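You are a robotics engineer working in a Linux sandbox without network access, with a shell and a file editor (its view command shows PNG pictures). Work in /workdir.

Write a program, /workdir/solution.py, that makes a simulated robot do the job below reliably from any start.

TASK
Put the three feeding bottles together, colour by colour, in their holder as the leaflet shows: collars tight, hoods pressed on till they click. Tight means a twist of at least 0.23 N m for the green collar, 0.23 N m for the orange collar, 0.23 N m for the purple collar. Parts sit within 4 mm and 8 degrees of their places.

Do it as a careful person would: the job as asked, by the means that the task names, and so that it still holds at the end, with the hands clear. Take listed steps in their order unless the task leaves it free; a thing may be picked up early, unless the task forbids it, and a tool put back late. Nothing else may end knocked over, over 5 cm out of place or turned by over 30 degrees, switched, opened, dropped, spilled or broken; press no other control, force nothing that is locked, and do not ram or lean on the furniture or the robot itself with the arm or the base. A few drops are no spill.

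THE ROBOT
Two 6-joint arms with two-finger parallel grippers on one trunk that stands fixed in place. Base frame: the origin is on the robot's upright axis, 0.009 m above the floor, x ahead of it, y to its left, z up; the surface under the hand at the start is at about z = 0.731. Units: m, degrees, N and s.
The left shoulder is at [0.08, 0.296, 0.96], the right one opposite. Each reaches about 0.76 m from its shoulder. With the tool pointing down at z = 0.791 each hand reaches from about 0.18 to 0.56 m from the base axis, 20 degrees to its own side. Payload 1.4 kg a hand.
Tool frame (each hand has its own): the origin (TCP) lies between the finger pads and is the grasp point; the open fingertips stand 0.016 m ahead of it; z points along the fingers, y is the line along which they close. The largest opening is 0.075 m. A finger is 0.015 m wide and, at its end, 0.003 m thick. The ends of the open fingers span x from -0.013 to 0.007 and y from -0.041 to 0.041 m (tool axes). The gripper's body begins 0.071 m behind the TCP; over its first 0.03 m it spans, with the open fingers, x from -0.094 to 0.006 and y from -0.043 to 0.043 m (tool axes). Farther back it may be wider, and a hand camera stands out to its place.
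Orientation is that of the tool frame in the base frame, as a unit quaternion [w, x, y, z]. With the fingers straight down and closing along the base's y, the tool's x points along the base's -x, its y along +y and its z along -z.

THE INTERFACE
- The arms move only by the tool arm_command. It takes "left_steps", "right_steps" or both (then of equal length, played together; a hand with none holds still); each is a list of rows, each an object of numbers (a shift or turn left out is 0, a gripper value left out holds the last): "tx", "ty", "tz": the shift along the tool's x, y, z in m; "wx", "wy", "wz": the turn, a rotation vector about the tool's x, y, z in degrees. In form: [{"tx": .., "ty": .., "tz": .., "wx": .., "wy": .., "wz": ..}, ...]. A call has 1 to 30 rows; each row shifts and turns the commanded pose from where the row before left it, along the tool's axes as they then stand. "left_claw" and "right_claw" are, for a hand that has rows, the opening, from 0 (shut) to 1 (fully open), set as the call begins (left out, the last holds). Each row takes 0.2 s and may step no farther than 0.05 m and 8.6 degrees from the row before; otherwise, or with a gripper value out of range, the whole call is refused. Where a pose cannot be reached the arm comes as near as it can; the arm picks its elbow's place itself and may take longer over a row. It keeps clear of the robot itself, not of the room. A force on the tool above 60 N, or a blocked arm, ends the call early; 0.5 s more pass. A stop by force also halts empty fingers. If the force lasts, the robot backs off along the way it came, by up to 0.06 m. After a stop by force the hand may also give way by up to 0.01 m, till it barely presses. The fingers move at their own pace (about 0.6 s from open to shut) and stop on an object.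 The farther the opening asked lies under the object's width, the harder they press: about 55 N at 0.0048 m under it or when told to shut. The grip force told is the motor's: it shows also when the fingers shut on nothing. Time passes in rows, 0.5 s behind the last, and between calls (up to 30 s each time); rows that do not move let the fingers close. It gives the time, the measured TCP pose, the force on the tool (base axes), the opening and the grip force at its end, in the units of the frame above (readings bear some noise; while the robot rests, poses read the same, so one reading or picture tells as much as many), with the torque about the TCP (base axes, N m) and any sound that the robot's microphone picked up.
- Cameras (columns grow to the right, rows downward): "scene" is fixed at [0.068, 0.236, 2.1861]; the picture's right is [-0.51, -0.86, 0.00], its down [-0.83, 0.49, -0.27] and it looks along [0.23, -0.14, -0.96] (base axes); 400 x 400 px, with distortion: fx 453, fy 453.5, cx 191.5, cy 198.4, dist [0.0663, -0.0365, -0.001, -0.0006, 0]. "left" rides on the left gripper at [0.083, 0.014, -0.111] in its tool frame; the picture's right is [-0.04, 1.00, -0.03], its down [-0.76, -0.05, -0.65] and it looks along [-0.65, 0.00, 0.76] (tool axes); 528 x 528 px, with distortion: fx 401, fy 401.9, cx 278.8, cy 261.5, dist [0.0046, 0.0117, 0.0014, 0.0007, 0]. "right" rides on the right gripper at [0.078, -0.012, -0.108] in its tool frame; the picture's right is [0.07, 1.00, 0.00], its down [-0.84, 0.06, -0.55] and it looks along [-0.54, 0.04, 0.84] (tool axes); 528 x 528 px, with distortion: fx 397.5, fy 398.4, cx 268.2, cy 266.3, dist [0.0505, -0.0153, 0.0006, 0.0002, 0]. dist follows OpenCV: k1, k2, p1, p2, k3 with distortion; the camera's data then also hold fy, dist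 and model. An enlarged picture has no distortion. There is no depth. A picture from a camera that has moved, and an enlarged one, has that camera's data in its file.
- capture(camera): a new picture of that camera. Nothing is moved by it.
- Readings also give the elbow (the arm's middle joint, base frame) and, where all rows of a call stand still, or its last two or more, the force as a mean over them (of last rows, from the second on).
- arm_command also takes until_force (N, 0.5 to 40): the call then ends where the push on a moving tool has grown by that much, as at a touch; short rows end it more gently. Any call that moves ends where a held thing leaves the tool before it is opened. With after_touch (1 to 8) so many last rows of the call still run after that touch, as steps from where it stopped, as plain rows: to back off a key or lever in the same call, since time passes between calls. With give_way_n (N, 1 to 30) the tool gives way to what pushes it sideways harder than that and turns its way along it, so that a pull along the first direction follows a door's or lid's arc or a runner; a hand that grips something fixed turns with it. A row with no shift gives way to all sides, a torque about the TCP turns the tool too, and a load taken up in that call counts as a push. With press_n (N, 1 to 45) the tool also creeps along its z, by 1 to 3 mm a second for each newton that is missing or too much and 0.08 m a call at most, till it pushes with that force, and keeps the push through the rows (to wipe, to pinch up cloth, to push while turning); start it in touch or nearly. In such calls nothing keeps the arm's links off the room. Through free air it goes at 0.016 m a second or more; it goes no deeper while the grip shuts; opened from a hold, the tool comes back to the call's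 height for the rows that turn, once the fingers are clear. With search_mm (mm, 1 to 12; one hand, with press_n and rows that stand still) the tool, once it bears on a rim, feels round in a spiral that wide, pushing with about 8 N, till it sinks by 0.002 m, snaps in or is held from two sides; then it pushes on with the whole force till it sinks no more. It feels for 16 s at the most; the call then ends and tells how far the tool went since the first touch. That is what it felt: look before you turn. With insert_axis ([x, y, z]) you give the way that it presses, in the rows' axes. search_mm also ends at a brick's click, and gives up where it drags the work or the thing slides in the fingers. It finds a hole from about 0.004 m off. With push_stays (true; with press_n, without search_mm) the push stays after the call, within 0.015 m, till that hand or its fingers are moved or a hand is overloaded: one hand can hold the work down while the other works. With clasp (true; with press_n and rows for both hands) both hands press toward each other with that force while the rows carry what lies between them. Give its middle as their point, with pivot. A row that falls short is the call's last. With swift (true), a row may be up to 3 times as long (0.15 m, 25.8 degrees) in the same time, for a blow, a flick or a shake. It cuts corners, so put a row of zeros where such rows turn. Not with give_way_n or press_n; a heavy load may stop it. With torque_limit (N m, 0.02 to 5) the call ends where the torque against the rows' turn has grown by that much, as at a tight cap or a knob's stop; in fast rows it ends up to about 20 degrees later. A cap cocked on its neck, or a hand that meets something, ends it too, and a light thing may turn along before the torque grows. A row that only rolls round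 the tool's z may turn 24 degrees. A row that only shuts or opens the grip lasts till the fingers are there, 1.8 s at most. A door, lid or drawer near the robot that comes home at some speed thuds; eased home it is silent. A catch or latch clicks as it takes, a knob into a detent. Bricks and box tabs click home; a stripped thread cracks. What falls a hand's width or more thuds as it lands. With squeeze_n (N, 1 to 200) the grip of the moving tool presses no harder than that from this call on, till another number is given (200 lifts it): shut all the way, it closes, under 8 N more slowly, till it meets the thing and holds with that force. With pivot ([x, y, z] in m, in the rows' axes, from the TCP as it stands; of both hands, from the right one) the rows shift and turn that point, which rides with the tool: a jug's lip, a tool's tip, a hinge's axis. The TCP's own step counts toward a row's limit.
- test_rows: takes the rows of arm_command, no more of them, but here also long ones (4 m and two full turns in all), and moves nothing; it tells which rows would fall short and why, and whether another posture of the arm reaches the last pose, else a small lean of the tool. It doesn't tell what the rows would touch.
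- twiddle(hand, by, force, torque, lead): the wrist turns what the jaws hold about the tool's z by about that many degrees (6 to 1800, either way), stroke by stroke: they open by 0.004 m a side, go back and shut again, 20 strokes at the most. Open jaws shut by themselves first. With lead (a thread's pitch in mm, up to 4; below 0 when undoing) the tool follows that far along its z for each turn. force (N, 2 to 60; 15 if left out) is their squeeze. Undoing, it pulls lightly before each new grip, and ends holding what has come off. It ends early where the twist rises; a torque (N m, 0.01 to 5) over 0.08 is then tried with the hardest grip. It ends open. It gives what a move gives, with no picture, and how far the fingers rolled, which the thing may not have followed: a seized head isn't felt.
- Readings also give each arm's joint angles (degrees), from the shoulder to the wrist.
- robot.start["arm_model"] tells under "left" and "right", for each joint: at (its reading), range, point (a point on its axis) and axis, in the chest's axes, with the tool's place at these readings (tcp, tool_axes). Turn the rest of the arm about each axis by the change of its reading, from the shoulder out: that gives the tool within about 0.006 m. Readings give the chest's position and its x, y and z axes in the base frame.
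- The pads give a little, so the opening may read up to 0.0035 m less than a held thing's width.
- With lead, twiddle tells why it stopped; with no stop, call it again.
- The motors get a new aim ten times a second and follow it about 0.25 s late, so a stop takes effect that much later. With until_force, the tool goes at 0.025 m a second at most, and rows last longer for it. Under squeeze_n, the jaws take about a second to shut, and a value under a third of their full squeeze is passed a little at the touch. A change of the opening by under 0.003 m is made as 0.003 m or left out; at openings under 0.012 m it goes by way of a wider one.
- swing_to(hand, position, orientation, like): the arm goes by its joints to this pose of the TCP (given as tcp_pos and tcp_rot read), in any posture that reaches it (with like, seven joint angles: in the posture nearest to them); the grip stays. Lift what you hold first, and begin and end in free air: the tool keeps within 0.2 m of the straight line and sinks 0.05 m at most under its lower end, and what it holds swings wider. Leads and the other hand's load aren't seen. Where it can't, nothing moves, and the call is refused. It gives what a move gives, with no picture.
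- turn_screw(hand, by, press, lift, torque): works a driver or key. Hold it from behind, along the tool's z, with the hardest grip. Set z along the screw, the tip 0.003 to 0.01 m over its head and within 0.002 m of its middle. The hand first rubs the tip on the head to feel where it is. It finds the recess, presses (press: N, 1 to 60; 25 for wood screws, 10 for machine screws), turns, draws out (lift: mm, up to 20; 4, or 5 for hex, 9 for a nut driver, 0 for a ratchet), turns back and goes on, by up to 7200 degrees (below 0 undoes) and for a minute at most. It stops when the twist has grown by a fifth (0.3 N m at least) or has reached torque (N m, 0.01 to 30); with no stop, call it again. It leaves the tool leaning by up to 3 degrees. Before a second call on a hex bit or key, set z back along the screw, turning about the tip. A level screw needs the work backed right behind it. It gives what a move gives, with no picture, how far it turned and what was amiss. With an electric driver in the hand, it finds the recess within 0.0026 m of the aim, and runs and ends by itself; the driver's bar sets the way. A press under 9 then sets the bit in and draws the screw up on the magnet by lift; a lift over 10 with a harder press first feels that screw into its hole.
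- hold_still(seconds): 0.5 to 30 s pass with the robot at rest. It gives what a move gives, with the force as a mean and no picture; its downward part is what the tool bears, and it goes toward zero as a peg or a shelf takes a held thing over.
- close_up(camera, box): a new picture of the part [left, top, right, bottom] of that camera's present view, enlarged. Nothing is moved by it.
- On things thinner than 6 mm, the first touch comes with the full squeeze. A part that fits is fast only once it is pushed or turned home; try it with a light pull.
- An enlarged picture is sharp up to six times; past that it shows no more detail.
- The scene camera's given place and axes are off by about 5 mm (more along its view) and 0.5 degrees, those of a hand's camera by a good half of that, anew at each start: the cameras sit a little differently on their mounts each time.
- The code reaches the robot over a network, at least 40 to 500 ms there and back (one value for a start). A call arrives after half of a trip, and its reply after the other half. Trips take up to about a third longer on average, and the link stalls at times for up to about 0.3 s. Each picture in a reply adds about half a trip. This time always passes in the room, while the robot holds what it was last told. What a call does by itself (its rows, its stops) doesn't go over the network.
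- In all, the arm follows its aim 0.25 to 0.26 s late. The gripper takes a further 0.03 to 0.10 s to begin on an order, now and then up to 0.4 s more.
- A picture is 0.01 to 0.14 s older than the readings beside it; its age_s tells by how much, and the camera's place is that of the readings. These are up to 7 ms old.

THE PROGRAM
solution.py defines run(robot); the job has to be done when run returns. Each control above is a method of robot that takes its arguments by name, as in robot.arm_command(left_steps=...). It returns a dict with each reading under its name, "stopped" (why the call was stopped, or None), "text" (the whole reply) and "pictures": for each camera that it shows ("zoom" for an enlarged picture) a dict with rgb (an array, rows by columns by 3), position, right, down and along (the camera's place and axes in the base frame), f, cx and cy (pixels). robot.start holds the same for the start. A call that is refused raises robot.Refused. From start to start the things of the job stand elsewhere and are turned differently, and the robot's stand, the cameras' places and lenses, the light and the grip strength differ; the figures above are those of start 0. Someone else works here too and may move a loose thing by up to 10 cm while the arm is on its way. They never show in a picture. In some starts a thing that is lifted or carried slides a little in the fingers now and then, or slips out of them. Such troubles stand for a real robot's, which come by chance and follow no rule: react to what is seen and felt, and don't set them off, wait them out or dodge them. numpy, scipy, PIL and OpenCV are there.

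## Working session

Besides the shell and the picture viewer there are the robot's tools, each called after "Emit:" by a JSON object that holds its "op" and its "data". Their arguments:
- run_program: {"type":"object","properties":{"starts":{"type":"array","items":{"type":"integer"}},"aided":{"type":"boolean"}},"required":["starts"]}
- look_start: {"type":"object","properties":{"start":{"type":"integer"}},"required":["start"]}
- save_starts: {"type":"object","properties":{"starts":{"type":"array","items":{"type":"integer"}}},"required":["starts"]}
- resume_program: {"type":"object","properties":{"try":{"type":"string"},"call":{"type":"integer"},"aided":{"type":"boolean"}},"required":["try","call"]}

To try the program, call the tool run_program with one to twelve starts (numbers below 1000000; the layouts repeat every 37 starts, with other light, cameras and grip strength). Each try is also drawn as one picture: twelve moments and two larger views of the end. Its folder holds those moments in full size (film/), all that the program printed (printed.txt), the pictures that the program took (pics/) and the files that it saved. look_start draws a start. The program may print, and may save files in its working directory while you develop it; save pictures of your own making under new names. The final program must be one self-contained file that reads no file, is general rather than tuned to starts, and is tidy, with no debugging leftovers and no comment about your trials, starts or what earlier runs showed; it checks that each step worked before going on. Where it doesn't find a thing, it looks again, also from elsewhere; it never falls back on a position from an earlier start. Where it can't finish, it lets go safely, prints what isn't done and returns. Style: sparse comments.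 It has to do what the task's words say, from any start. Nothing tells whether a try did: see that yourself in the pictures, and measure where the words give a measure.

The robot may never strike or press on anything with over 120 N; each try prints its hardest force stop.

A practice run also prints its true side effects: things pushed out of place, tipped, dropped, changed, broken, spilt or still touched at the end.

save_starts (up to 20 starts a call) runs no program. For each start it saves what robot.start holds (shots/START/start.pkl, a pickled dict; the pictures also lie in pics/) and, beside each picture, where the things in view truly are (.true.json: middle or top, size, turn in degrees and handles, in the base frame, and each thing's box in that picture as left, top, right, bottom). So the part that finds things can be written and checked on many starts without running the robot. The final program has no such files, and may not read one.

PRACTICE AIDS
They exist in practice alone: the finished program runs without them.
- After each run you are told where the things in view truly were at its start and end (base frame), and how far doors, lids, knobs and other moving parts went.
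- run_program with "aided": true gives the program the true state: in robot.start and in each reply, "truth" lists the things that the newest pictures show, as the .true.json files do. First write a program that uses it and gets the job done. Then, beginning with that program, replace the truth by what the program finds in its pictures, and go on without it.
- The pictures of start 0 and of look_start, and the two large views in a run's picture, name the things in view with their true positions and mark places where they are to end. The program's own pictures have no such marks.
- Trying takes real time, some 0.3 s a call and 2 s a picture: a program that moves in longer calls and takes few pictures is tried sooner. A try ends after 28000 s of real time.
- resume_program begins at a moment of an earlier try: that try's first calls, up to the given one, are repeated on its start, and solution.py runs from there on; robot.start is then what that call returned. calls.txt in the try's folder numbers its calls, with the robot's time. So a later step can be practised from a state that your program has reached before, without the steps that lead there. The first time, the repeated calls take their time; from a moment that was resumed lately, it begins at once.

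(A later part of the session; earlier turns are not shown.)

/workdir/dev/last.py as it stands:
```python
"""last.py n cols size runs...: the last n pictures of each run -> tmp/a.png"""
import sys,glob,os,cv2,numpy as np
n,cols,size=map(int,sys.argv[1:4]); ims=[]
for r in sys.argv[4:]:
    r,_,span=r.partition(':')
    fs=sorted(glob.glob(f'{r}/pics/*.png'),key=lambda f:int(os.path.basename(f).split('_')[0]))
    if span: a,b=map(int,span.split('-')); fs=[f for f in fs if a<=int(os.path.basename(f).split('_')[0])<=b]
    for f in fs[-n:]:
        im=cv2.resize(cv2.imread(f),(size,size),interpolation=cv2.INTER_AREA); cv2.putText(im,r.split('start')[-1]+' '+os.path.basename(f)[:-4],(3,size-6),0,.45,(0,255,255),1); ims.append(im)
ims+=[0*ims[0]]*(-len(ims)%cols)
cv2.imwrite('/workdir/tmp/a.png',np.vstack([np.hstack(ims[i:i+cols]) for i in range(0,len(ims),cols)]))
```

```bash
cd /workdir && cat runs/046_start13/printed.txt; grep -n -i "short" runs/046_start13/log.txt | cut -c1-400 | head -20; echo; grep -c -i "fall short" runs/0{46,49,50,51}*/log.txt | grep -v ":0"; cat dev/hooks.py | head -120; cat build.sh
```

```text
the orange bottle slipped out of the left hand; looking again
the orange bottle slipped out of the left hand; looking again
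no free way for the left arm; looking again
green: done
orange: done
purple: done
469:[671 1465.7] >> test_rows None ['left hand would fall short: row 6 (row 6: joint 4 at its end (1 is at the shoulder); short by 0.007 m and 2.0 degrees; no clear posture reaches the last pose from here; it does with the tool turned by [12.0, -9.0, 0.0] degrees about the base axes)']
470:[672 1465.7] >> test_rows None ['left hand would fall short: row 9 (row 9: joint 4 at its end (1 is at the shoulder); short by 0.02 m and 4.0 degrees; no clear posture reaches the last pose from here; it does with the tool turned by [12.0, -9.0, 0.0] degrees about the base axes)']
471:[673 1465.7] >> test_rows None ['left hand would fall short: row 10 (row 10: joint 4 at its end (1 is at the shoulder); short by 0.021 m and 4.0 degrees; no clear posture reaches the last pose from here; it does with the tool turned by [12.0, -9.0, 0.0] degrees about the base axes)']
472:[674 1465.7] >> test_rows None ['left hand would fall short: row 15 (row 15: joint 4 at its end (1 is at the shoulder); short by 0.027 m and 4.0 degrees; no clear posture reaches the last pose from here; it does with the tool turned by [12.0, -9.0, 0.0] degrees about the base axes)']
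473:[675 1465.7] >> test_rows None ['left hand would fall short: row 10 (row 10: joint 4 at its end (1 is at the shoulder); short by 0.011 m and 2.0 degrees; no clear posture reaches the last pose from here; it does with the tool turned by [12.0, -9.0, 0.0] degrees about the base axes)']
474:[676 1465.7] >> test_rows None ['left hand would fall short: row 13 (row 13: joint 4 at its end (1 is at the shoulder); short by 0.036 m and 6.0 degrees; no clear posture reaches the last pose from here; it does with the tool turned by [12.0, -9.0, 0.0] degrees about the base axes)']
475:[677 1465.7] >> test_rows None ['left hand would fall short: row 11 (row 11: joint 4 at its end (1 is at the shoulder); short by 0.009 m and 1.0 degrees; no clear posture reaches the last pose from here; it does with the tool turned by [12.0, -9.0, 0.0] degrees about the base axes)']

runs/046_start13/log.txt:7
runs/051_start330/log.txt:1

import pickle, time, io, os, traceback
np.set_printoptions(precision=3, suppress=True, linewidth=220)
_LOG = open('log.txt', 'w'); _R = None
def log(*a):
    print(f'[{_R.n} {_R.clock}]', *[round(float(x), 4) if isinstance(x, (float, np.floating)) else (np.round(x, 1) if isinstance(x, np.ndarray) and np.abs(x).max() > 5 else np.round(x, 2) if isinstance(x, np.ndarray) and (len(x) != 3 or np.abs(x).max() > 1) else x) for x in a], file=_LOG, flush=True)
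class Rec:
    def __init__(s, robot):
        s.r, s.n, s.clock, s.calls, s.start, s.Refused = robot, 0, 0, [], robot.start, robot.Refused
        s.truth = robot.start.get('truth'); s.n0 = 0
    def __getattr__(s, name):
        def call(**k):
            s.n += 1
            try: r = getattr(s.r, name)(**k)
            except s.Refused as e:
                log('REFUSED', name, e); s.calls.append((name, k, e.args)); raise
            s.clock = r.get('clock', s.clock); s.truth = r.get('truth') or s.truth
            s.calls.append((name, k, {**r, 'pictures': {c: {**p, 'rgb': None} for c, p in r['pictures'].items()}}))
            extra = [l for l in r['text'].split('\n') if l and not l.startswith(('left_', 'right_', 'chest', 'clock', 'taken', 'stops so far')) and 'joints allow' not in l and 'of its own' not in l]
            if (extra or r['stopped']) and (name != 'test_rows' or 'short' in r['text']): log('>>', name, r['stopped'], extra)
            return r
        return call
def show(view):
    view.n = _R.n
    log('view', ' '.join(f'{t.colour[0]}{t.kind[0]}:{m.quality:.2f}' + (f'/{m.miss:.1f}' if t in view.matches else f'!{m.shown:.1f}') for t, m in view.fits.items()), view.play.x / DEG)
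def st(arm, tag, T=None):
    t = arm.tool
    log(tag, *(('err', (t[:3, 3] - T[:3, 3]) * 1000, np.round(rotvec(t[:3, :3] @ T[:3, :3].T) / DEG, 1)) if T is not None else ()), 'gap %.3f' % np.linalg.norm((arm.tcp(arm.aim) - arm.tcp(arm.read))[:3, 3]), 'F', arm.force, 'M', arm.moment, 'open', round(arm.opening * 1000, 1), arm.reply[arm.name + '_finger_force'])
def brief(*names):
    out = []
    for x in _R.truth or []:
        if any(n in x['name'] for n in names): out.append(f"{x['name'].split()[-1]} {x['centre'][:2]} z{x['foot_top_z'][0]} yaw{x['yaw']} tilt{x['tilt']} ")
    if out: log('   T', *out)
_KEPT = []
def keep(cell, arm, thing, T):
    _KEPT.append((_R.n, thing.kind, thing.colour, T, arm.cal.mount, cell.world.scale, np.median(arm.cal.casts[:12], 0), arm.tool)); brief(thing.kind if thing.kind == 'nipple' else thing.colour + (' feed' if thing.kind == 'bottle' else ' ' + thing.kind))
def truths():
    out = []
    for x in _R.truth or []:
        n = x['name'].split(); c = np.array(x['centre'])
        if n[-1] == 'holder':
            a = np.radians(x['yaw']); out += [('ring', col, c + k * .078 * x['size'][0] / .232 * np.array([np.cos(a), np.sin(a), 0]), x) for k, col in zip((-1, 0, 1), COLOURS)]
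        else: out.append((n[-1], n[0].replace('silicone', 'cream'), c, x))
    return out
def report(cell):
    w = cell.world; log('scale*232', w.scale * 232, [x['size'][0] for k, c, p, x in truths() if k == 'ring'][:1], 'tray z', w.height(TRAY), 'views', len(w.views), [len(v.matches) for v in w.views])
    for a in cell.arms:
        x = a.cal.error.x; log(a.name, 'off', x[:6] / DEG, 'base', x[6:9] * 1000, x[9:12] / DEG, 'sag', x[12:14] / DEG, 'mount', x[14:17] * 1000, x[17:] / DEG, 'tips', len(a.cal.tips), a.cal.error.prior[14:17] * 1000, np.std(a.cal.tips, 0) * 1000)
    for t in w.things:
        ms = [v.matches[t] for v in w.views if t in v.matches]
        log(t, t.middle, len(ms), np.median([m.quality for m in ms] or [0]), np.median([m.miss for m in ms] or [0]))
class _P(pickle.Pickler):
    def persistent_id(s, o):
        if o is _R: return 'robot'
        if isinstance(o, type) and globals().get(o.__name__) is o and o.__module__ == __name__: return 'class ' + o.__name__
        if isinstance(o, Shape): return 'shape ' + [k for k, v in SHAPES.items() if v is o][0]
class _U(pickle.Unpickler):
    def persistent_load(s, i):
        return _R if i == 'robot' else globals()[i[6:]] if i[0] == 'c' else SHAPES[i[6:]]
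def checkpoint(cell, tag):
    for v in cell.world.views[:-1]: v.picture.rgb = v.picture.free = None
    _P(open(f'ck_{_R.n}_{tag}.pkl', 'wb')).dump((cell, _R.n)); log('CHECKPOINT', tag)
def restore(path):
    cell, _R.n = _U(open(path, 'rb')).load(); _R.n0 = _R.n
    if 'Job' in globals(): cell.__class__ = Job
    for a in cell.arms:
        a.cal.__dict__.setdefault('casts', [])
        if not hasattr(a, 'sent'): a.note(_R.start); a.anchor(); a.droop = np.array([0, .1, .1, .1, 0, 0]) * DEG
    return cell
_run = run
def run(robot):
    global _R
    _R = Rec(robot); t0 = time.process_time()
    try: (experiment if 'experiment' in globals() else _run)(_R)
    except Exception: log(traceback.format_exc()); print('CRASH')
    finally:
        log('cpu', time.process_time() - t0)
        pickle.dump(_KEPT, open('kept.pkl', 'wb'))
        pickle.dump((robot.start, _R.n0, _R.calls), open('calls.pkl', 'wb'))
def rewind(arm, run, ck, call):
    calls = pickle.load(open(f'/workdir/runs/{run}/calls.pkl', 'rb'))[2]
    D = np.eye(4)
    for n, k, r in calls[call:ck]:
        for row in k.get(arm.name + '_steps', []) * (n == 'arm_command'):
            v = np.array([row[c] for c in ('tx', 'ty', 'tz', 'wx', 'wy', 'wz')]); D = D @ pose(v[:3], rot(v[3:] * DEG))
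    arm.sent = arm.sent @ inv(D); arm.aim = inverse(arm.base, arm.sent); arm.note(_R.start)
#!/bin/bash
# ./build.sh final | dev [experiment.py]
cd /workdir
if [ "$1" = final ]; then cat src/*.py | grep -v '#DEV' > solution.py
else cat src/*.py dev/hooks.py $2 > solution.py; fi
python3 -m py_compile solution.py
cat src/*.py dev/hooks.py > tmp/sol_toy.py
```

```bash
cd /workdir && sed -n 455,468p runs/046_start13/log.txt | cut -c1-260; grep -n -i "short" runs/051_start330/log.txt | cut -c1-400; sed -n 69,128p solution.py; ./build.sh dev
```

```text
[648 1414.1] wring 20.0 0.6009 0.4492
[650 1415.3]    T bottle [0.333, 0.064] z0.935 yaw-92.0 tilt38  collar [0.334, 0.094] z1.006 yaw-5.0 tilt38  hood [0.478, -0.129] z0.754 yaw-36.0 tilt0 
[655 1427.6] hover left orange closed bottle [0.439 0.141 0.756] 0.64 [-22.6  32.   89.2  50.4  -9.4 -40. ]
[659 1436.3] view ph:0.78!0.2 oh:0.82/0.1 pr:0.80/0.2 pb:0.77!0.1 cn:0.85!0.1 pc:0.00!0.0 or:0.94/0.2 [-0.02 -0.01  0.    0.02  0.01  0.  ]
[659 1436.3] held orange closed bottle 0.8928 [ 0.128 -0.848 -0.07 ] [ 0.435  0.086 -0.111]
[661 1442.8] settle [-0.85 -1.02 -1.42] [-0.03  0.58  0.59 -0.1   0.01  0.  ]
[662 1446.5] settle [-1.35 -0.48  0.98] [ 0.02 -0.12  0.92 -0.11 -0.12 -0.  ]
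[664 1454.1] push 0 err [ 0.09 -1.29 -0.18] [-0.  -0.3 -0. ] gap 0.008 F [-0.4  0.6  2.2] M [-0.04 -0.05  0.  ] open 49.0 58.5
[668 1461.5] release orange closed bottle 0.9 -1.8511
[670 1465.7] view ph:0.81/0.3 gh:0.77!0.2 oh:0.87/0.2 or:0.98!0.3 oc:0.86/0.3 pr:0.84!0.2 pb:0.74/0.3 cn:0.58/0.7 pc:0.86/0.3 [-0.05 -0.01 -0.01 -0.02 -0.02 -0.01]
[670 1465.7] misfit orange closed bottle 0.9 0.8975 [-0.007  0.184 -0.233] [-0.201 -0.065  0.   ]
[670 1465.7]    T holder [0.431, 0.141] z0.749 yaw-86.0 tilt0  bottle [0.431, 0.141] z0.758 yaw-160.0 tilt0 
[670 1465.7] wrench left 45 -60 0.4532
[670 1465.7] hover left purple collar [0.444 0.06  0.847] 7.3844 [-34.4  49.3  59.6  70.4  -4.1 -48.2]
229:[282 637.7] >> test_rows None ["right hand would fall short: row 5, 6, 7 (row 5: the arm would meet the robot's body; short by 0.005 m and 0.0 degrees; another posture of the arm reaches the last pose)"]
# ---------------------------------------------------------------- kinematics

FLIP = np.diag([-1.0, 1.0, -1.0])
LINKS = np.array([[0, 0, 0], [0.02, 0, 0], [0, 0, 0.264], [0.245, 0, 0.06], [0, 0, -0.074], [0, 0, 0]])
AXES = np.eye(3)[[2, 1, 1, 1, 0, 2]]
ZERO = np.array([0, 0, 90, 90, 0, 0]) * DEG
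TOOL = pose([-0.044, 0, -0.1663], FLIP)
LOW = np.array([-120, -60, 35, -85, -85, -115]) * DEG
HIGH = np.array([120, 110, 160, 86, 85, 115]) * DEG


def chain(base, q):
    """The tool pose, and a point and the direction of each joint's axis."""
    T, points, axes = pose(base), [], []
    for link, axis, angle in zip(LINKS, AXES, q - ZERO):
        T = T @ pose(link, rot(axis * angle))
        points.append(T[:3, 3])
        axes.append(T[:3, :3] @ axis)
    return T @ TOOL, np.array(points), np.array(axes)


def inverse(base, T):
    """Joint angles for one or many tool poses."""
    W = T @ inv(TOOL)
    x, y, z = np.moveaxis(W[..., :3, 3] - base, -1, 0)
    yaw = np.arctan2(y, x)
    c, s = np.cos(yaw)[..., None], np.sin(yaw)[..., None]
    out, side = c * W[..., 0, :3] + s * W[..., 1, :3], c * W[..., 1, :3] - s * W[..., 0, :3]
    pitch = np.arctan2(out[..., 2], W[..., 2, 2])
    r = np.hypot(x, y) - LINKS[1, 0] - LINKS[4, 2] * np.sin(pitch)
    z = z - LINKS[4, 2] * np.cos(pitch)
    a, b = LINKS[2, 2], np.linalg.norm(LINKS[3])
    bend = np.arccos(np.clip((r * r + z * z - a * a - b * b) / (2 * a * b), -1, 1))
    shoulder = np.arctan2(r, z) - np.arctan2(b * np.sin(bend), a + b * np.cos(bend))
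    elbow = bend + np.arctan2(LINKS[3, 2], LINKS[3, 0])
    return np.stack([yaw, shoulder, elbow, pitch + np.pi - shoulder - elbow,
                     -np.arcsin(np.clip(side[..., 2], -1, 1)), np.arctan2(side[..., 0], side[..., 1])], -1)


def slack(q):
    return np.minimum(q - LOW, HIGH - q).min(-1)


def jacobian(base, q):
    T, points, axes = chain(base, q)
    return np.vstack([np.cross(axes, T[:3, 3] - points).T, axes.T])


def gravity_torque(base, q):
    T, points, axes = chain(base, q)
    centres = np.vstack([(points[:-1] + points[1:]) / 2, apply(T, [-0.035, 0, -0.095])])
    weights = np.triu(np.ones((6, 6))) * [0, 12, 9, 4.5, 4, 6]
    return -np.cross(axes, weights @ centres - weights.sum(1)[:, None] * points)[:, 2]


def attitude(heading, tilt, roll=0.0):
    """Fingers down, leaning forward by tilt toward the heading; they close level if roll is 0."""
    return rot(UP * heading) @ rot([0, -tilt, 0]) @ FLIP @ rot(UP * roll)
```

Emit:
{"op": "run_program", "data": {"starts": [383,389], "aided": true}}

```text
start 383: the program ran to its end; ended at 1690 s after 763 calls; force stops 0; side effects: none; picture: runs/053_start383/film.png
truly, at the start (base frame, m): bottle holder middle [0.431, 0.141, 0.765], turned -86.0 degrees; green feeding bottle middle [0.383, 0.43, 0.806], turned 18.0 degrees; silicone nipple middle [0.273, 0.487, 0.775], turned 64.0 degrees; orange feeding bottle middle [0.472, 0.364, 0.806], turned -115.0 degrees; silicone nipple middle [0.287, 0.384, 0.775], turned 65.0 degrees; purple feeding bottle middle [0.453, 0.497, 0.806], turned -12.0 degrees; silicone nipple middle [0.301, 0.332, 0.775], turned 64.0 degrees; green collar middle [0.388, -0.247, 0.764], turned -114.0 degrees; green hood middle [0.432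, -0.074, 0.777], turned 22.0 degrees; orange collar middle [0.322, -0.094, 0.764], turned 153.0 degrees; orange hood middle [0.477, -0.13, 0.777], turned -36.0 degrees; purple collar middle [0.35, -0.165, 0.764], turned 59.0 degrees; purple hood middle [0.484, -0.216, 0.777], turned -167.0 degrees; collar tray middle [0.412, -0.168, 0.756], turned -72.0 degrees; bottle tray middle [0.367, 0.425, 0.756], turned -86.0 degrees; bottle set leaflet middle [0.694, 0.151, 0.882], turned -85.0 degrees
truly, at the end (base frame, m): bottle holder middle [0.431, 0.141, 0.765], turned -86.0 degrees; green feeding bottle middle [0.426, 0.221, 0.81], turned -109.0 degrees; orange feeding bottle middle [0.431, 0.141, 0.81], turned 101.0 degrees; purple feeding bottle middle [0.437, 0.06, 0.81], turned 174.0 degrees; green collar middle [0.426, 0.221, 0.86], turned 124.0 degrees; green hood middle [0.426, 0.221, 0.887], turned 45.0 degrees; orange collar middle [0.431, 0.141, 0.86], turned -34.0 degrees; orange hood middle [0.431, 0.141, 0.887], turned -43.0 degrees; purple collar middle [0.437, 0.06, 0.86], turned -158.0 degrees; purple hood middle [0.437, 0.06, 0.887], turned -135.0 degrees; bottle tray middle [0.367, 0.425, 0.756], turned -86.0 degrees; collar tray middle [0.412, -0.168, 0.756], turned -72.0 degrees
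the green collar is tight at 0.41 N m
the orange collar is tight at 0.46 N m
no free way for the left arm; looking again
the purple collar is tight at 0.47 N m
green: done
orange: done
purple: done

start 389: the program ran to its end; ended at 4902 s after 2248 calls; force stops 0; side effects: none; picture: runs/053_start389/film.png
truly, at the start (base frame, m): bottle holder middle [0.594, -0.107, 0.746], turned -93.0 degrees; green feeding bottle middle [0.687, 0.084, 0.788], turned -99.0 degrees; silicone nipple middle [0.515, 0.295, 0.757], turned 101.0 degrees; orange feeding bottle middle [0.686, 0.235, 0.788], turned -4.0 degrees; silicone nipple middle [0.5, 0.209, 0.757], turned -18.0 degrees; purple feeding bottle middle [0.594, 0.172, 0.788], turned 142.0 degrees; silicone nipple middle [0.478, 0.112, 0.757], turned -18.0 degrees; green collar middle [0.402, -0.35, 0.745], turned -29.0 degrees; green hood middle [0.532, -0.39, 0.759], turned 109.0 degrees; orange collar middle [0.423, -0.42, 0.745], turned -137.0 degrees; orange hood middle [0.562, -0.323, 0.759], turned -32.0 degrees; purple collar middle [0.442, -0.483, 0.745], turned 90.0 degrees; purple hood middle [0.556, -0.48, 0.759], turned -179.0 degrees; collar tray middle [0.496, -0.407, 0.737], turned -83.0 degrees
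truly, at the end (base frame, m): bottle holder middle [0.594, -0.107, 0.746], turned -93.0 degrees; green feeding bottle middle [0.599, -0.024, 0.792], turned -114.0 degrees; silicone nipple middle [0.515, 0.295, 0.757], turned 101.0 degrees; orange feeding bottle middle [0.595, -0.107, 0.792], turned -51.0 degrees; silicone nipple middle [0.589, -0.027, 0.857], turned -61.0 degrees; purple feeding bottle middle [0.59, -0.19, 0.792], turned 93.0 degrees; silicone nipple middle [0.478, 0.112, 0.757], turned -18.0 degrees; green collar middle [0.402, -0.35, 0.745], turned -29.0 degrees; green hood middle [0.532, -0.39, 0.759], turned 109.0 degrees; orange collar middle [0.423, -0.42, 0.745], turned -137.0 degrees; orange hood middle [0.562, -0.323, 0.759], turned -32.0 degrees; purple collar middle [0.442, -0.483, 0.745], turned 90.0 degrees; purple hood middle [0.556, -0.48, 0.759], turned -179.0 degrees; collar tray middle [0.496, -0.407, 0.737], turned -83.0 degrees
the nipple doesn't seem to sit right; looking again
the nipple can't be found; looking again
the nipple can't be found; looking again
the nipple can't be found; looking again
the nipple can't be found; looking again
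the nipple can't be found; looking again
the nipple can't be found; looking again
green: not done, its nipple isn't on
orange: not done, its nipple isn't on
purple: not done, its nipple isn't on
```

```bash
cd /workdir; grep -n -i "short" runs/053_start383/log.txt | cut -c1-330; grep -n -B4 -m1 "short" runs/053_start383/log.txt | cut -c1-200; echo; grep -n -i -E "nipple|stoop" runs/053_start389/log.txt | head -60 | cut -c1-230
```

```text
350:[525 1165.4] >> test_rows None ['left hand would fall short: row 6 (row 6: joint 4 at its end (1 is at the shoulder); short by 0.006 m and 1.0 degrees; no clear posture reaches the last pose from here; it does with the tool turned by [4.0, -14.0, 1.0] degrees about the base axes)']
351:[526 1165.4] >> test_rows None ['left hand would fall short: row 8 (row 8: joint 4 at its end (1 is at the shoulder); short by 0.017 m and 2.0 degrees; no clear posture reaches the last pose from here; it does with the tool turned by [4.0, -14.0, 1.0] degrees about the base axes)']
352:[527 1165.4] >> test_rows None ['left hand would fall short: row 10 (row 10: joint 4 at its end (1 is at the shoulder); short by 0.021 m and 3.0 degrees; no clear posture reaches the last pose from here; it does with the tool turned by [4.0, -14.0, 1.0] degrees about the base axes)']
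353:[528 1165.4] >> test_rows None ['left hand would fall short: row 15 (row 15: joint 4 at its end (1 is at the shoulder); short by 0.018 m and 2.0 degrees; no clear posture reaches the last pose from here; it does with the tool turned by [4.0, -14.0, 1.0] degrees about the base axes)']
354:[529 1165.4] >> test_rows None ['left hand would fall short: row 10 (row 10: joint 4 at its end (1 is at the shoulder); short by 0.011 m and 1.0 degrees; no clear posture reaches the last pose from here; it does with the tool turned by [4.0, -14.0, 1.0] degrees about the base axes)']
355:[530 1165.4] >> test_rows None ['left hand would fall short: row 13 (row 13: joint 4 at its end (1 is at the shoulder); short by 0.024 m and 3.0 degrees; no clear posture reaches the last pose from here; it does with the tool turned by [4.0, -14.0, 1.0] degrees about the base axes)']
356:[531 1165.4] >> test_rows None ['left hand would fall short: row 11 (row 11: joint 4 at its end (1 is at the shoulder); short by 0.009 m and 1.0 degrees; no clear posture reaches the last pose from here; it does with the tool turned by [4.0, -14.0, 1.0] degrees about the base axes)']
346-[524 1165.4] misfit orange closed bottle 0.9013 0.7298 [-0.024  0.209 -0.204] [-0.198 -0.036  0.   ]
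347-[524 1165.4]    T holder [0.431, 0.141] z0.75 yaw-86.0 tilt0  bottle [0.431, 0.141] z0.758 yaw99.0 tilt0 
348-[524 1165.4] wrench left 25 -60 0.4527
349-[524 1165.4] hover left purple collar [0.444 0.06  0.845] 6.6807 [-34.2  49.7  58.9  70.   -3.4 -38.7]
350:[525 1165.4] >> test_rows None ['left hand would fall short: row 6 (row 6: joint 4 at its end (1 is at the shoulder); short by 0.006 m and 1.0 degrees; no clear posture reaches the last pose from 

2:[7 8.1] adopt nipple [0.453 0.229 0.745] 0.9575 0.9975
3:[7 8.1] adopt nipple [0.466 0.307 0.745] 0.9404 0.9804
4:[7 8.1] adopt nipple [0.435 0.139 0.745] 0.9304 0.9704
40:[70 133.6] nipple [0.502 0.201 0.761] 7 0.956 0.2746
41:[70 133.6] nipple [0.519 0.287 0.761] 5 0.9448 0.2673
42:[70 133.6] nipple [0.478 0.102 0.761] 7 0.9378 0.3535
97:[125 301.8] stoop [ 5.7 -4.2 18. ] [ 0.19  1.23  0.16 -0.56  0.01 -0.09] [-1.2  1.5  0.8]
98:[126 304.7] stoop [0.73 0.28 1.6 ] [ 0.28  1.39  0.11 -0.59 -0.16 -0.18] [-0.4 -0.3  1.5]
99:[127 306.3] stoop [0.756 0.577 0.295] [ 0.26  1.54 -0.04 -0.34 -0.14 -0.16] [-0.4 -0.2  0.6]
140:[187 479.5] stoop [ 4.7 -5.4 16.7] [ 0.12  1.27 -0.31  0.13  0.16  0.03] [ 1.  -1.5  0.5]
141:[188 482.1] stoop [ 0.6 -2.2  5.2] [ 0.22  1.89 -0.31  0.02  0.01 -0.02] [-1.5  1.5  0.9]
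142:[189 484.0] stoop [-0.949 -0.346 -0.536] [ 0.2   1.89 -0.21 -0.06  0.03  0.05] [0.4 0.4 1.5]
169:[226 585.0] plan nipple 8.3811
170:[226 585.0] hover right nipple [0.5   0.2   0.739] 3.3186 [50.2 73.3 45.5  9.7  0.7 -3. ]
186:[245 643.4]    T nipple [0.515, 0.295] z0.734 yaw101.0 tilt0  nipple [0.5, 0.21] z0.734 yaw-18.0 tilt0  nipple [0.478, 0.112] z0.734 yaw-18.0 tilt0 
187:[246 648.0] hover right nipple [ 0.597 -0.036  0.847] 0.0 [27.6 43.9 77.   7.9  0.6 -2.9]
189:[250 656.7]    T nipple [0.515, 0.295] z0.734 yaw101.0 tilt0  nipple [0.602, -0.023] z0.855 yaw-40.0 tilt1  nipple [0.478, 0.112] z0.734 yaw-18.0 tilt0 
190:[250 656.7] held nipple 0.482 [ 0.59 -0.64  1.07] [-0.157 -0.065  0.157]
198:[257 680.1] stoop [ 1.1  0.4 12.7] [ 0.06  0.92 -0.83  0.39 -0.17 -0.12] [-2.2 -1.4 -0.2]
199:[258 682.5] stoop [ 0.1 -0.   5.9] [ 0.04  1.67 -1.11  0.72 -0.19 -0.17] [-1.8 -1.   0. ]
200:[259 684.3] stoop [0.29 0.48 2.2 ] [-0.01  1.7  -0.57  0.42 -0.11 -0.1 ] [-3.  -1.2  0.9]
201:[260 685.9] stoop [0.87 0.72 1.98] [-0.06  1.96 -0.48  0.5   0.06 -0.13] [-2.8 -1.2  1.2]
202:[264 692.4] release nipple 0.2495 -0.5823
203:[266 696.6] release nipple 0.2185 -0.2549
204:[268 700.8] release nipple 0.2469 -1.7132
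205:[270 705.0] release nipple 0.2169 -2.2323
207:[272 709.9] misfit nipple 0.3448 0.9091 [-0.314 -0.526  0.559] [-0.08  1.19  0.  ]
208:[272 709.9] TROUBLE the nipple doesn't seem to sit right
211:[277 717.0] misfit nipple 0.2957 1.0 [-0.16 -2.91 -1.39] [ 0.2   -0.744  0.   ]
212:[280 721.4] recapture nipple 0.7103 [5.5 4.4 0. ]
214:[280 721.4] misfit nipple 0.2821 0.7907 [-0.8  1.3  5.7] [-0.01  -0.749  0.   ]
216:[283 727.8] misfit nipple 0.3906 0.9462 [-0.07 -1.98 -4.11] [-1.58  0.54  0.  ]
218:[286 732.1] misfit nipple 0.4121 0.9885 [-0.26 -1.95 -4.17] [ 0.152 -0.142  0.   ]
224:[295 744.5] examine nipple 0.6723 0.7339 [ 0.611 -0.031  0.841] [-0.574 -0.006  0.819]
226:[298 752.3] examine nipple 0.8636 0.7404 [ 0.601 -0.034  0.849] [-0.612 -0.336  0.716]
227:[298 752.3] examined nipple [ 0.603 -0.032  0.846] [-0.602 -0.174  0.779] [np.float64(4.175322202466122), np.float64(2.948298365235789)] 106.5864
228:[298 752.3]    T nipple [0.515, 0.295] z0.734 yaw101.0 tilt0  nipple [0.59, -0.028] z0.825 yaw-53.0 tilt45  nipple [0.478, 0.112] z0.734 yaw-18.0 tilt0 
230:[301 759.3] hunt nipple 1 cream []
231:[301 759.3] hunt nipple 1 None []
232:[301 759.3] hunt nipple 13 cream [(0.54, array([ 0.924, -0.121,  0.768]))]
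233:[301 759.3] hunt nipple 13 None [(0.54, array([ 0.924, -0.121,  0.768])), (0.54, array([ 0.865, -0.115,  0.779]))]
234:[301 759.3]    T nipple [0.515, 0.295] z0.734 yaw101.0 tilt0  nipple [0.59, -0.028] z0.825 yaw-53.0 tilt45  nipple [0.478, 0.112] z0.734 yaw-18.0 tilt0 
236:[304 768.3] hunt nipple 1 cream [(0.61, array([ 0.831, -0.109,  0.774]))]
237:[304 768.3] hunt nipple 1 None []
238:[304 768.3] hunt nipple 13 cream [(0.54, array([ 0.852, -0.104,  0.768])), (0.6, array([ 0.829, -0.105,  0.788])), (0.55, array([ 0.866, -0.08 ,  0.761]))]
239:[304 768.3] hunt nipple 13 None [(0.53, array([ 0.787, -0.111,  0.758]))]
240:[304 768.3]    T nipple [0.515, 0.295] z0.734 yaw101.0 tilt0  nipple [0.59, -0.028] z0.825 yaw-53.0 tilt45  nipple [0.478, 0.112] z0.734 yaw-18.0 tilt0 
242:[307 777.4] hunt nipple 1 cream [(0.53, array([ 0.79 , -0.121,  0.751]))]
243:[307 777.4] hunt nipple 1 None [(0.53, array([ 0.791, -0.121,  0.751]))]
244:[307 777.4] hunt nipple 13 cream [(0.53, array([ 0.765, -0.118,  0.781])), (0.5, array([ 0.765, -0.122,  0.782])), (0.52, array([ 0.661, -0.083,  0.782]))]
246:[310 784.3] examine nipple 0.4117 0.7677 [ 0.637 -0.073  0.798] [ 0.853 -0.448 -0.269]
248:[313 792.3] examine nipple 0.4033 0.7788 [ 0.637 -0.123  0.816] [ 0.827 -0.365 -0.426]
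250:[316 799.2] examine nipple 0.1719 0.3578 [ 0.646 -0.118  0.773] [ 0.806 -0.47  -0.359]
252:[319 805.9] examine nipple 0.5164 0.5575 [ 0.658 -0.102  0.793] [ 0.8  -0.48 -0.36]
253:[319 805.9] hunt nipple 13 None [(0.56, array([ 0.827, -0.257,  0.761])), (0.52, array([ 0.834, -0.252,  0.757]))]
254:[319 805.9]    T nipple [0.515, 0.295] z0.734 yaw101.0 tilt0  nipple [0.59, -0.028] z0.825 yaw-53.0 tilt45  nipple [0.478, 0.112] z0.734 yaw-18.0 tilt0 
256:[322 814.5] hunt nipple 1 cream []
257:[322 814.5] hunt nipple 1 None []
258:[322 814.5] hunt nipple 13 cream [(0.51, array([ 0.885, -0.124,  0.776])), (0.58, array([ 0.773, -0.117,  0.768])), (0.53, array([ 0.859, -0.118,  0.791])), (0.57, array([ 0.907, -0.118,  0.777]))]
259:[322 814.5] hunt nipple 13 None [(0.52, array([ 0.923, -0.123,  0.768])), (0.7, array([ 0.895, -0.123,  0.777])), (0.65, array([ 0.901, -0.118,  0.775])), (0.59, array([ 0.909, -0.121,  0.771]))]
```

```bash
cd /workdir && ls runs/053_start389/ | head -30; ls runs/053_start389/pics | grep png | sort -n | head -90 | tr '\n' ' ' | sed 's/.png//g'; df -h /workdir | tail -1
```

```text
calls.pkl
calls.txt
ck_1238_trouble.pkl
ck_1585_trouble.pkl
ck_1932_trouble.pkl
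ck_2244_trouble.pkl
ck_226_s1.pkl
ck_272_trouble.pkl
ck_466_trouble.pkl
ck_70_survey.pkl
ck_825_trouble.pkl
film
film.png
kept.pkl
log.txt
pics
printed.txt
solution.py
000_left 000_right 000_scene 008_left 012_left 016_left 020_left 024_left 028_left 032_left 036_left 041_left 045_left 051_right 055_right 059_right 063_right 067_right 071_right 074_right 078_right 082_right 085_right 089_right 097_left 100_left 113_left 119_left 131_left 134_left 139_left 141_left 148_left 164_left 166_left 173_right 176_right 180_right 186_right 195_right 197_right 204_left 206_left 219_left 234_left 236_left 243_right 245_right 252_right 257_right 268_right 270_right 275_right 277_right 291_right 296_right 311_right 314_right 316_right 318_right 320_right 325_right 328_right 331_right 334_right 338_right 341_right 344_right 347_right 350_right 353_right 357_right 360_right 363_right 366_right 369_right 372_right 376_right 379_right 382_right 385_right 388_right 391_right 394_right 398_right 401_right 404_right 407_right 410_right 414_right /dev/vda        252G   14G   68G  18% /
```

```bash
cd /workdir && ./build.sh final && cmp solution.py tmp/final_v3.py && cmp solution.py runs/052_start371/solution.py && echo same; sed -n 169,229p runs/053_start389/log.txt | cut -c1-230; python3 dev/last.py 16 4 400 runs/053_start389:275-353
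```

```text
same
[226 585.0] plan nipple 8.3811
[226 585.0] hover right nipple [0.5   0.2   0.739] 3.3186 [50.2 73.3 45.5  9.7  0.7 -3. ]
[230 596.3] view cn:0.91/0.8 cn:0.65/0.3 [ 0.15 -0.02  0.01  0.03  0.05 -0.07]
[232 601.8] view cn:0.65/0.9 cn:0.71/0.8 cn:0.54/0.6 [-0.11  0.06  0.05  0.09 -0.09 -0.02]
[232 601.8] take [-0.987 -0.269 -0.139] [-1.2 -9.1 -2.1]
[233 606.7] settle [-0.36 -1.9   0.81] [-0.04 -0.68  2.11 -1.12 -0.14  0.05]
[234 609.9] settle [ 0.59 -1.54  1.68] [-0.18 -0.91  1.82 -1.11  0.15  0.09]
[235 613.2] settle [-5.9 -5.6 -6.7] [ 0.04 -0.86  3.58 -1.67  0.01  0.16]
[236 616.4] settle [-5.5 -4.4 -5.7] [ 0.16 -1.33  4.19 -2.47 -0.25 -0.06]
[237 619.6] settle [-2.13 -2.06 -2.61] [-0.02  0.07 -0.    0.53  0.23 -0.02]
[238 622.8] settle [ 0.08 -4.32 -3.19] [-0.29 -0.55  1.94 -1.07  0.33  0.31]
[239 626.1] settle [2.87 2.02 4.52] [-0.1  -0.74  0.05 -0.52 -0.15 -0.04]
[240 629.5] settle [-0.26  4.16  3.09] [ 0.23  0.42 -2.46  1.44 -0.3  -0.14]
[241 632.9] settle [-2.3 -6.  -6.7] [-0.25 -0.04  1.3  -0.53  0.36  0.34]
[242 636.3] settle [-3.6 -3.9 -7.4] [-0.02  0.41  1.24 -0.63  0.    0.07]
[243 639.8] settle [ 1.38 -1.31 -1.38] [-0.21  0.35  0.29 -0.39  0.09  0.31]
[244 643.4] shut 0.0276 gap 0.003 F [-1.3 -3.   0.5] M [-0.03 -0.03 -0.01] open 20.3 14.7
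[245 643.4]    T nipple [0.515, 0.295] z0.734 yaw101.0 tilt0  nipple [0.5, 0.21] z0.734 yaw-18.0 tilt0  nipple [0.478, 0.112] z0.734 yaw-18.0 tilt0 
[246 648.0] hover right nipple [ 0.597 -0.036  0.847] 0.0 [27.6 43.9 77.   7.9  0.6 -2.9]
[250 656.7] view gr:0.00!0.0 gb:0.80/0.3 ob:0.89/0.5 [-0.06  0.08 -0.02 -0.08 -0.07  0.09]
[250 656.7]    T nipple [0.515, 0.295] z0.734 yaw101.0 tilt0  nipple [0.602, -0.023] z0.855 yaw-40.0 tilt1  nipple [0.478, 0.112] z0.734 yaw-18.0 tilt0 
[250 656.7] held nipple 0.482 [ 0.59 -0.64  1.07] [-0.157 -0.065  0.157]
[250 656.7] held search 0.4999 [ 0.6  -0.79  1.1 ] [ 0.048 -0.059 -0.048]
[250 656.7] held soft 1.0969 -1.1149
[252 664.8] settle [-3.24 -0.29 -0.67] [ 0.06  0.    1.28 -0.45 -0.16 -0.09]
[253 668.0] settle [-2.96 -0.77 -0.82] [-0.04  0.14  1.2  -0.32  0.15  0.05]
[254 671.1] settle [-2.12  0.44  0.  ] [ 0.15 -0.01  0.48  0.09 -0.19 -0.03]
[255 674.4] settle [-0.96 -0.19 -1.15] [ 0.06  0.81  0.4   0.11 -0.14 -0.05]
[256 677.7] settle [ 0.01 -1.36 -0.1 ] [-0.21  0.21  0.74 -0.32  0.41  0.28]
[257 680.1] stoop [ 1.1  0.4 12.7] [ 0.06  0.92 -0.83  0.39 -0.17 -0.12] [-2.2 -1.4 -0.2]
[258 682.5] stoop [ 0.1 -0.   5.9] [ 0.04  1.67 -1.11  0.72 -0.19 -0.17] [-1.8 -1.   0. ]
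[259 684.3] stoop [0.29 0.48 2.2 ] [-0.01  1.7  -0.57  0.42 -0.11 -0.1 ] [-3.  -1.2  0.9]
[260 685.9] stoop [0.87 0.72 1.98] [-0.06  1.96 -0.48  0.5   0.06 -0.13] [-2.8 -1.2  1.2]
[264 692.4] release nipple 0.2495 -0.5823
[266 696.6] release nipple 0.2185 -0.2549
[268 700.8] release nipple 0.2469 -1.7132
[270 705.0] release nipple 0.2169 -2.2323
[272 709.9] view gb:0.93/0.4 cn:0.16!0.9 [-0.06  0.02  0.   -0.01 -0.03  0.01]
[272 709.9] misfit nipple 0.3448 0.9091 [-0.314 -0.526  0.559] [-0.08  1.19  0.  ]
[272 709.9] TROUBLE the nipple doesn't seem to sit right
[272 709.9] CHECKPOINT trouble
[277 717.0] view gr:0.75!0.1 gb:0.82/0.4 cn:0.16!1.0 ob:0.52/0.6 [-0.09  0.06  0.04  0.08  0.   -0.01]
[277 717.0] misfit nipple 0.2957 1.0 [-0.16 -2.91 -1.39] [ 0.2   -0.744  0.   ]
[280 721.4] recapture nipple 0.7103 [5.5 4.4 0. ]
[280 721.4] view cn:0.95/0.3 cn:0.69/0.3 gr:0.84!0.2 gb:0.71/0.5 cn:0.24!0.8 [ 0.26 -0.04  0.01  0.09  0.1   0.  ]
[280 721.4] misfit nipple 0.2821 0.7907 [-0.8  1.3  5.7] [-0.01  -0.749  0.   ]
[283 727.8] view or:0.73!0.3 ob:0.87/0.3 pr:0.34!0.2 gr:0.84!0.3 gb:0.78/0.3 cn:0.19!0.7 [-0.07  0.04  0.01 -0.01  0.07 -0.06]
[283 727.8] misfit nipple 0.3906 0.9462 [-0.07 -1.98 -4.11] [-1.58  0.54  0.  ]
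[286 732.1] view or:0.93!0.1 ob:0.82/0.3 gr:0.81!0.5 gb:0.79/0.3 cn:0.23!1.0 [ 0.2   0.05  0.04  0.1   0.11 -0.08]
[286 732.1] misfit nipple 0.4121 0.9885 [-0.26 -1.95 -4.17] [ 0.152 -0.142  0.   ]
[289 735.9] view or:0.85!0.6 ob:0.92/0.3 pr:0.68!0.3 pb:0.82/0.2 gr:0.78!0.6 gb:0.76/0.3 [ 0.18  0.17  0.01 -0.12  0.02 -0.03]
[289 735.9] misfit orange bottle 0.9198 0.8475 [-0.035  0.293 -0.187] [ 0.174 -0.403  0.   ]
[292 739.8] view or:0.87!0.6 ob:0.88/0.3 pr:0.85!0.6 pb:0.88/0.2 gr:0.75!0.2 gb:0.84/0.3 [ 0.1   0.08  0.05  0.09  0.06 -0.03]
[292 739.8] misfit purple bottle 0.8917 0.8546 [0.001 0.197 0.076] [ 0.023 -0.186  0.   ]
[295 744.5] view or:0.94!0.1 ob:0.83/0.4 gr:0.85!0.3 gb:0.70/0.5 [-0.07  0.16 -0.04 -0.28  0.01  0.07]
[295 744.5] examine nipple 0.6723 0.7339 [ 0.611 -0.031  0.841] [-0.574 -0.006  0.819]
[298 752.3] view cn:0.97/0.4 cn:0.70/0.4 gb:0.65/0.4 [ 0.16 -0.03 -0.02 -0.02 -0.04  0.  ]
[298 752.3] examine nipple 0.8636 0.7404 [ 0.601 -0.034  0.849] [-0.612 -0.336  0.716]
[298 752.3] examined nipple [ 0.603 -0.032  0.846] [-0.602 -0.174  0.779] [np.float64(4.175322202466122), np.float64(2.948298365235789)] 106.5864
[298 752.3]    T nipple [0.515, 0.295] z0.734 yaw101.0 tilt0  nipple [0.59, -0.028] z0.825 yaw-53.0 tilt45  nipple [0.478, 0.112] z0.734 yaw-18.0 tilt0 
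[301 759.3] view cn:0.95/0.8 or:0.77!0.6 ob:0.82/0.4 pr:0.77!0.2 pb:0.77/0.4 gr:0.75!0.6 gb:0.62/0.5 [-0.08  0.19 -0.09 -0.48 -0.09  0.1 ]
```

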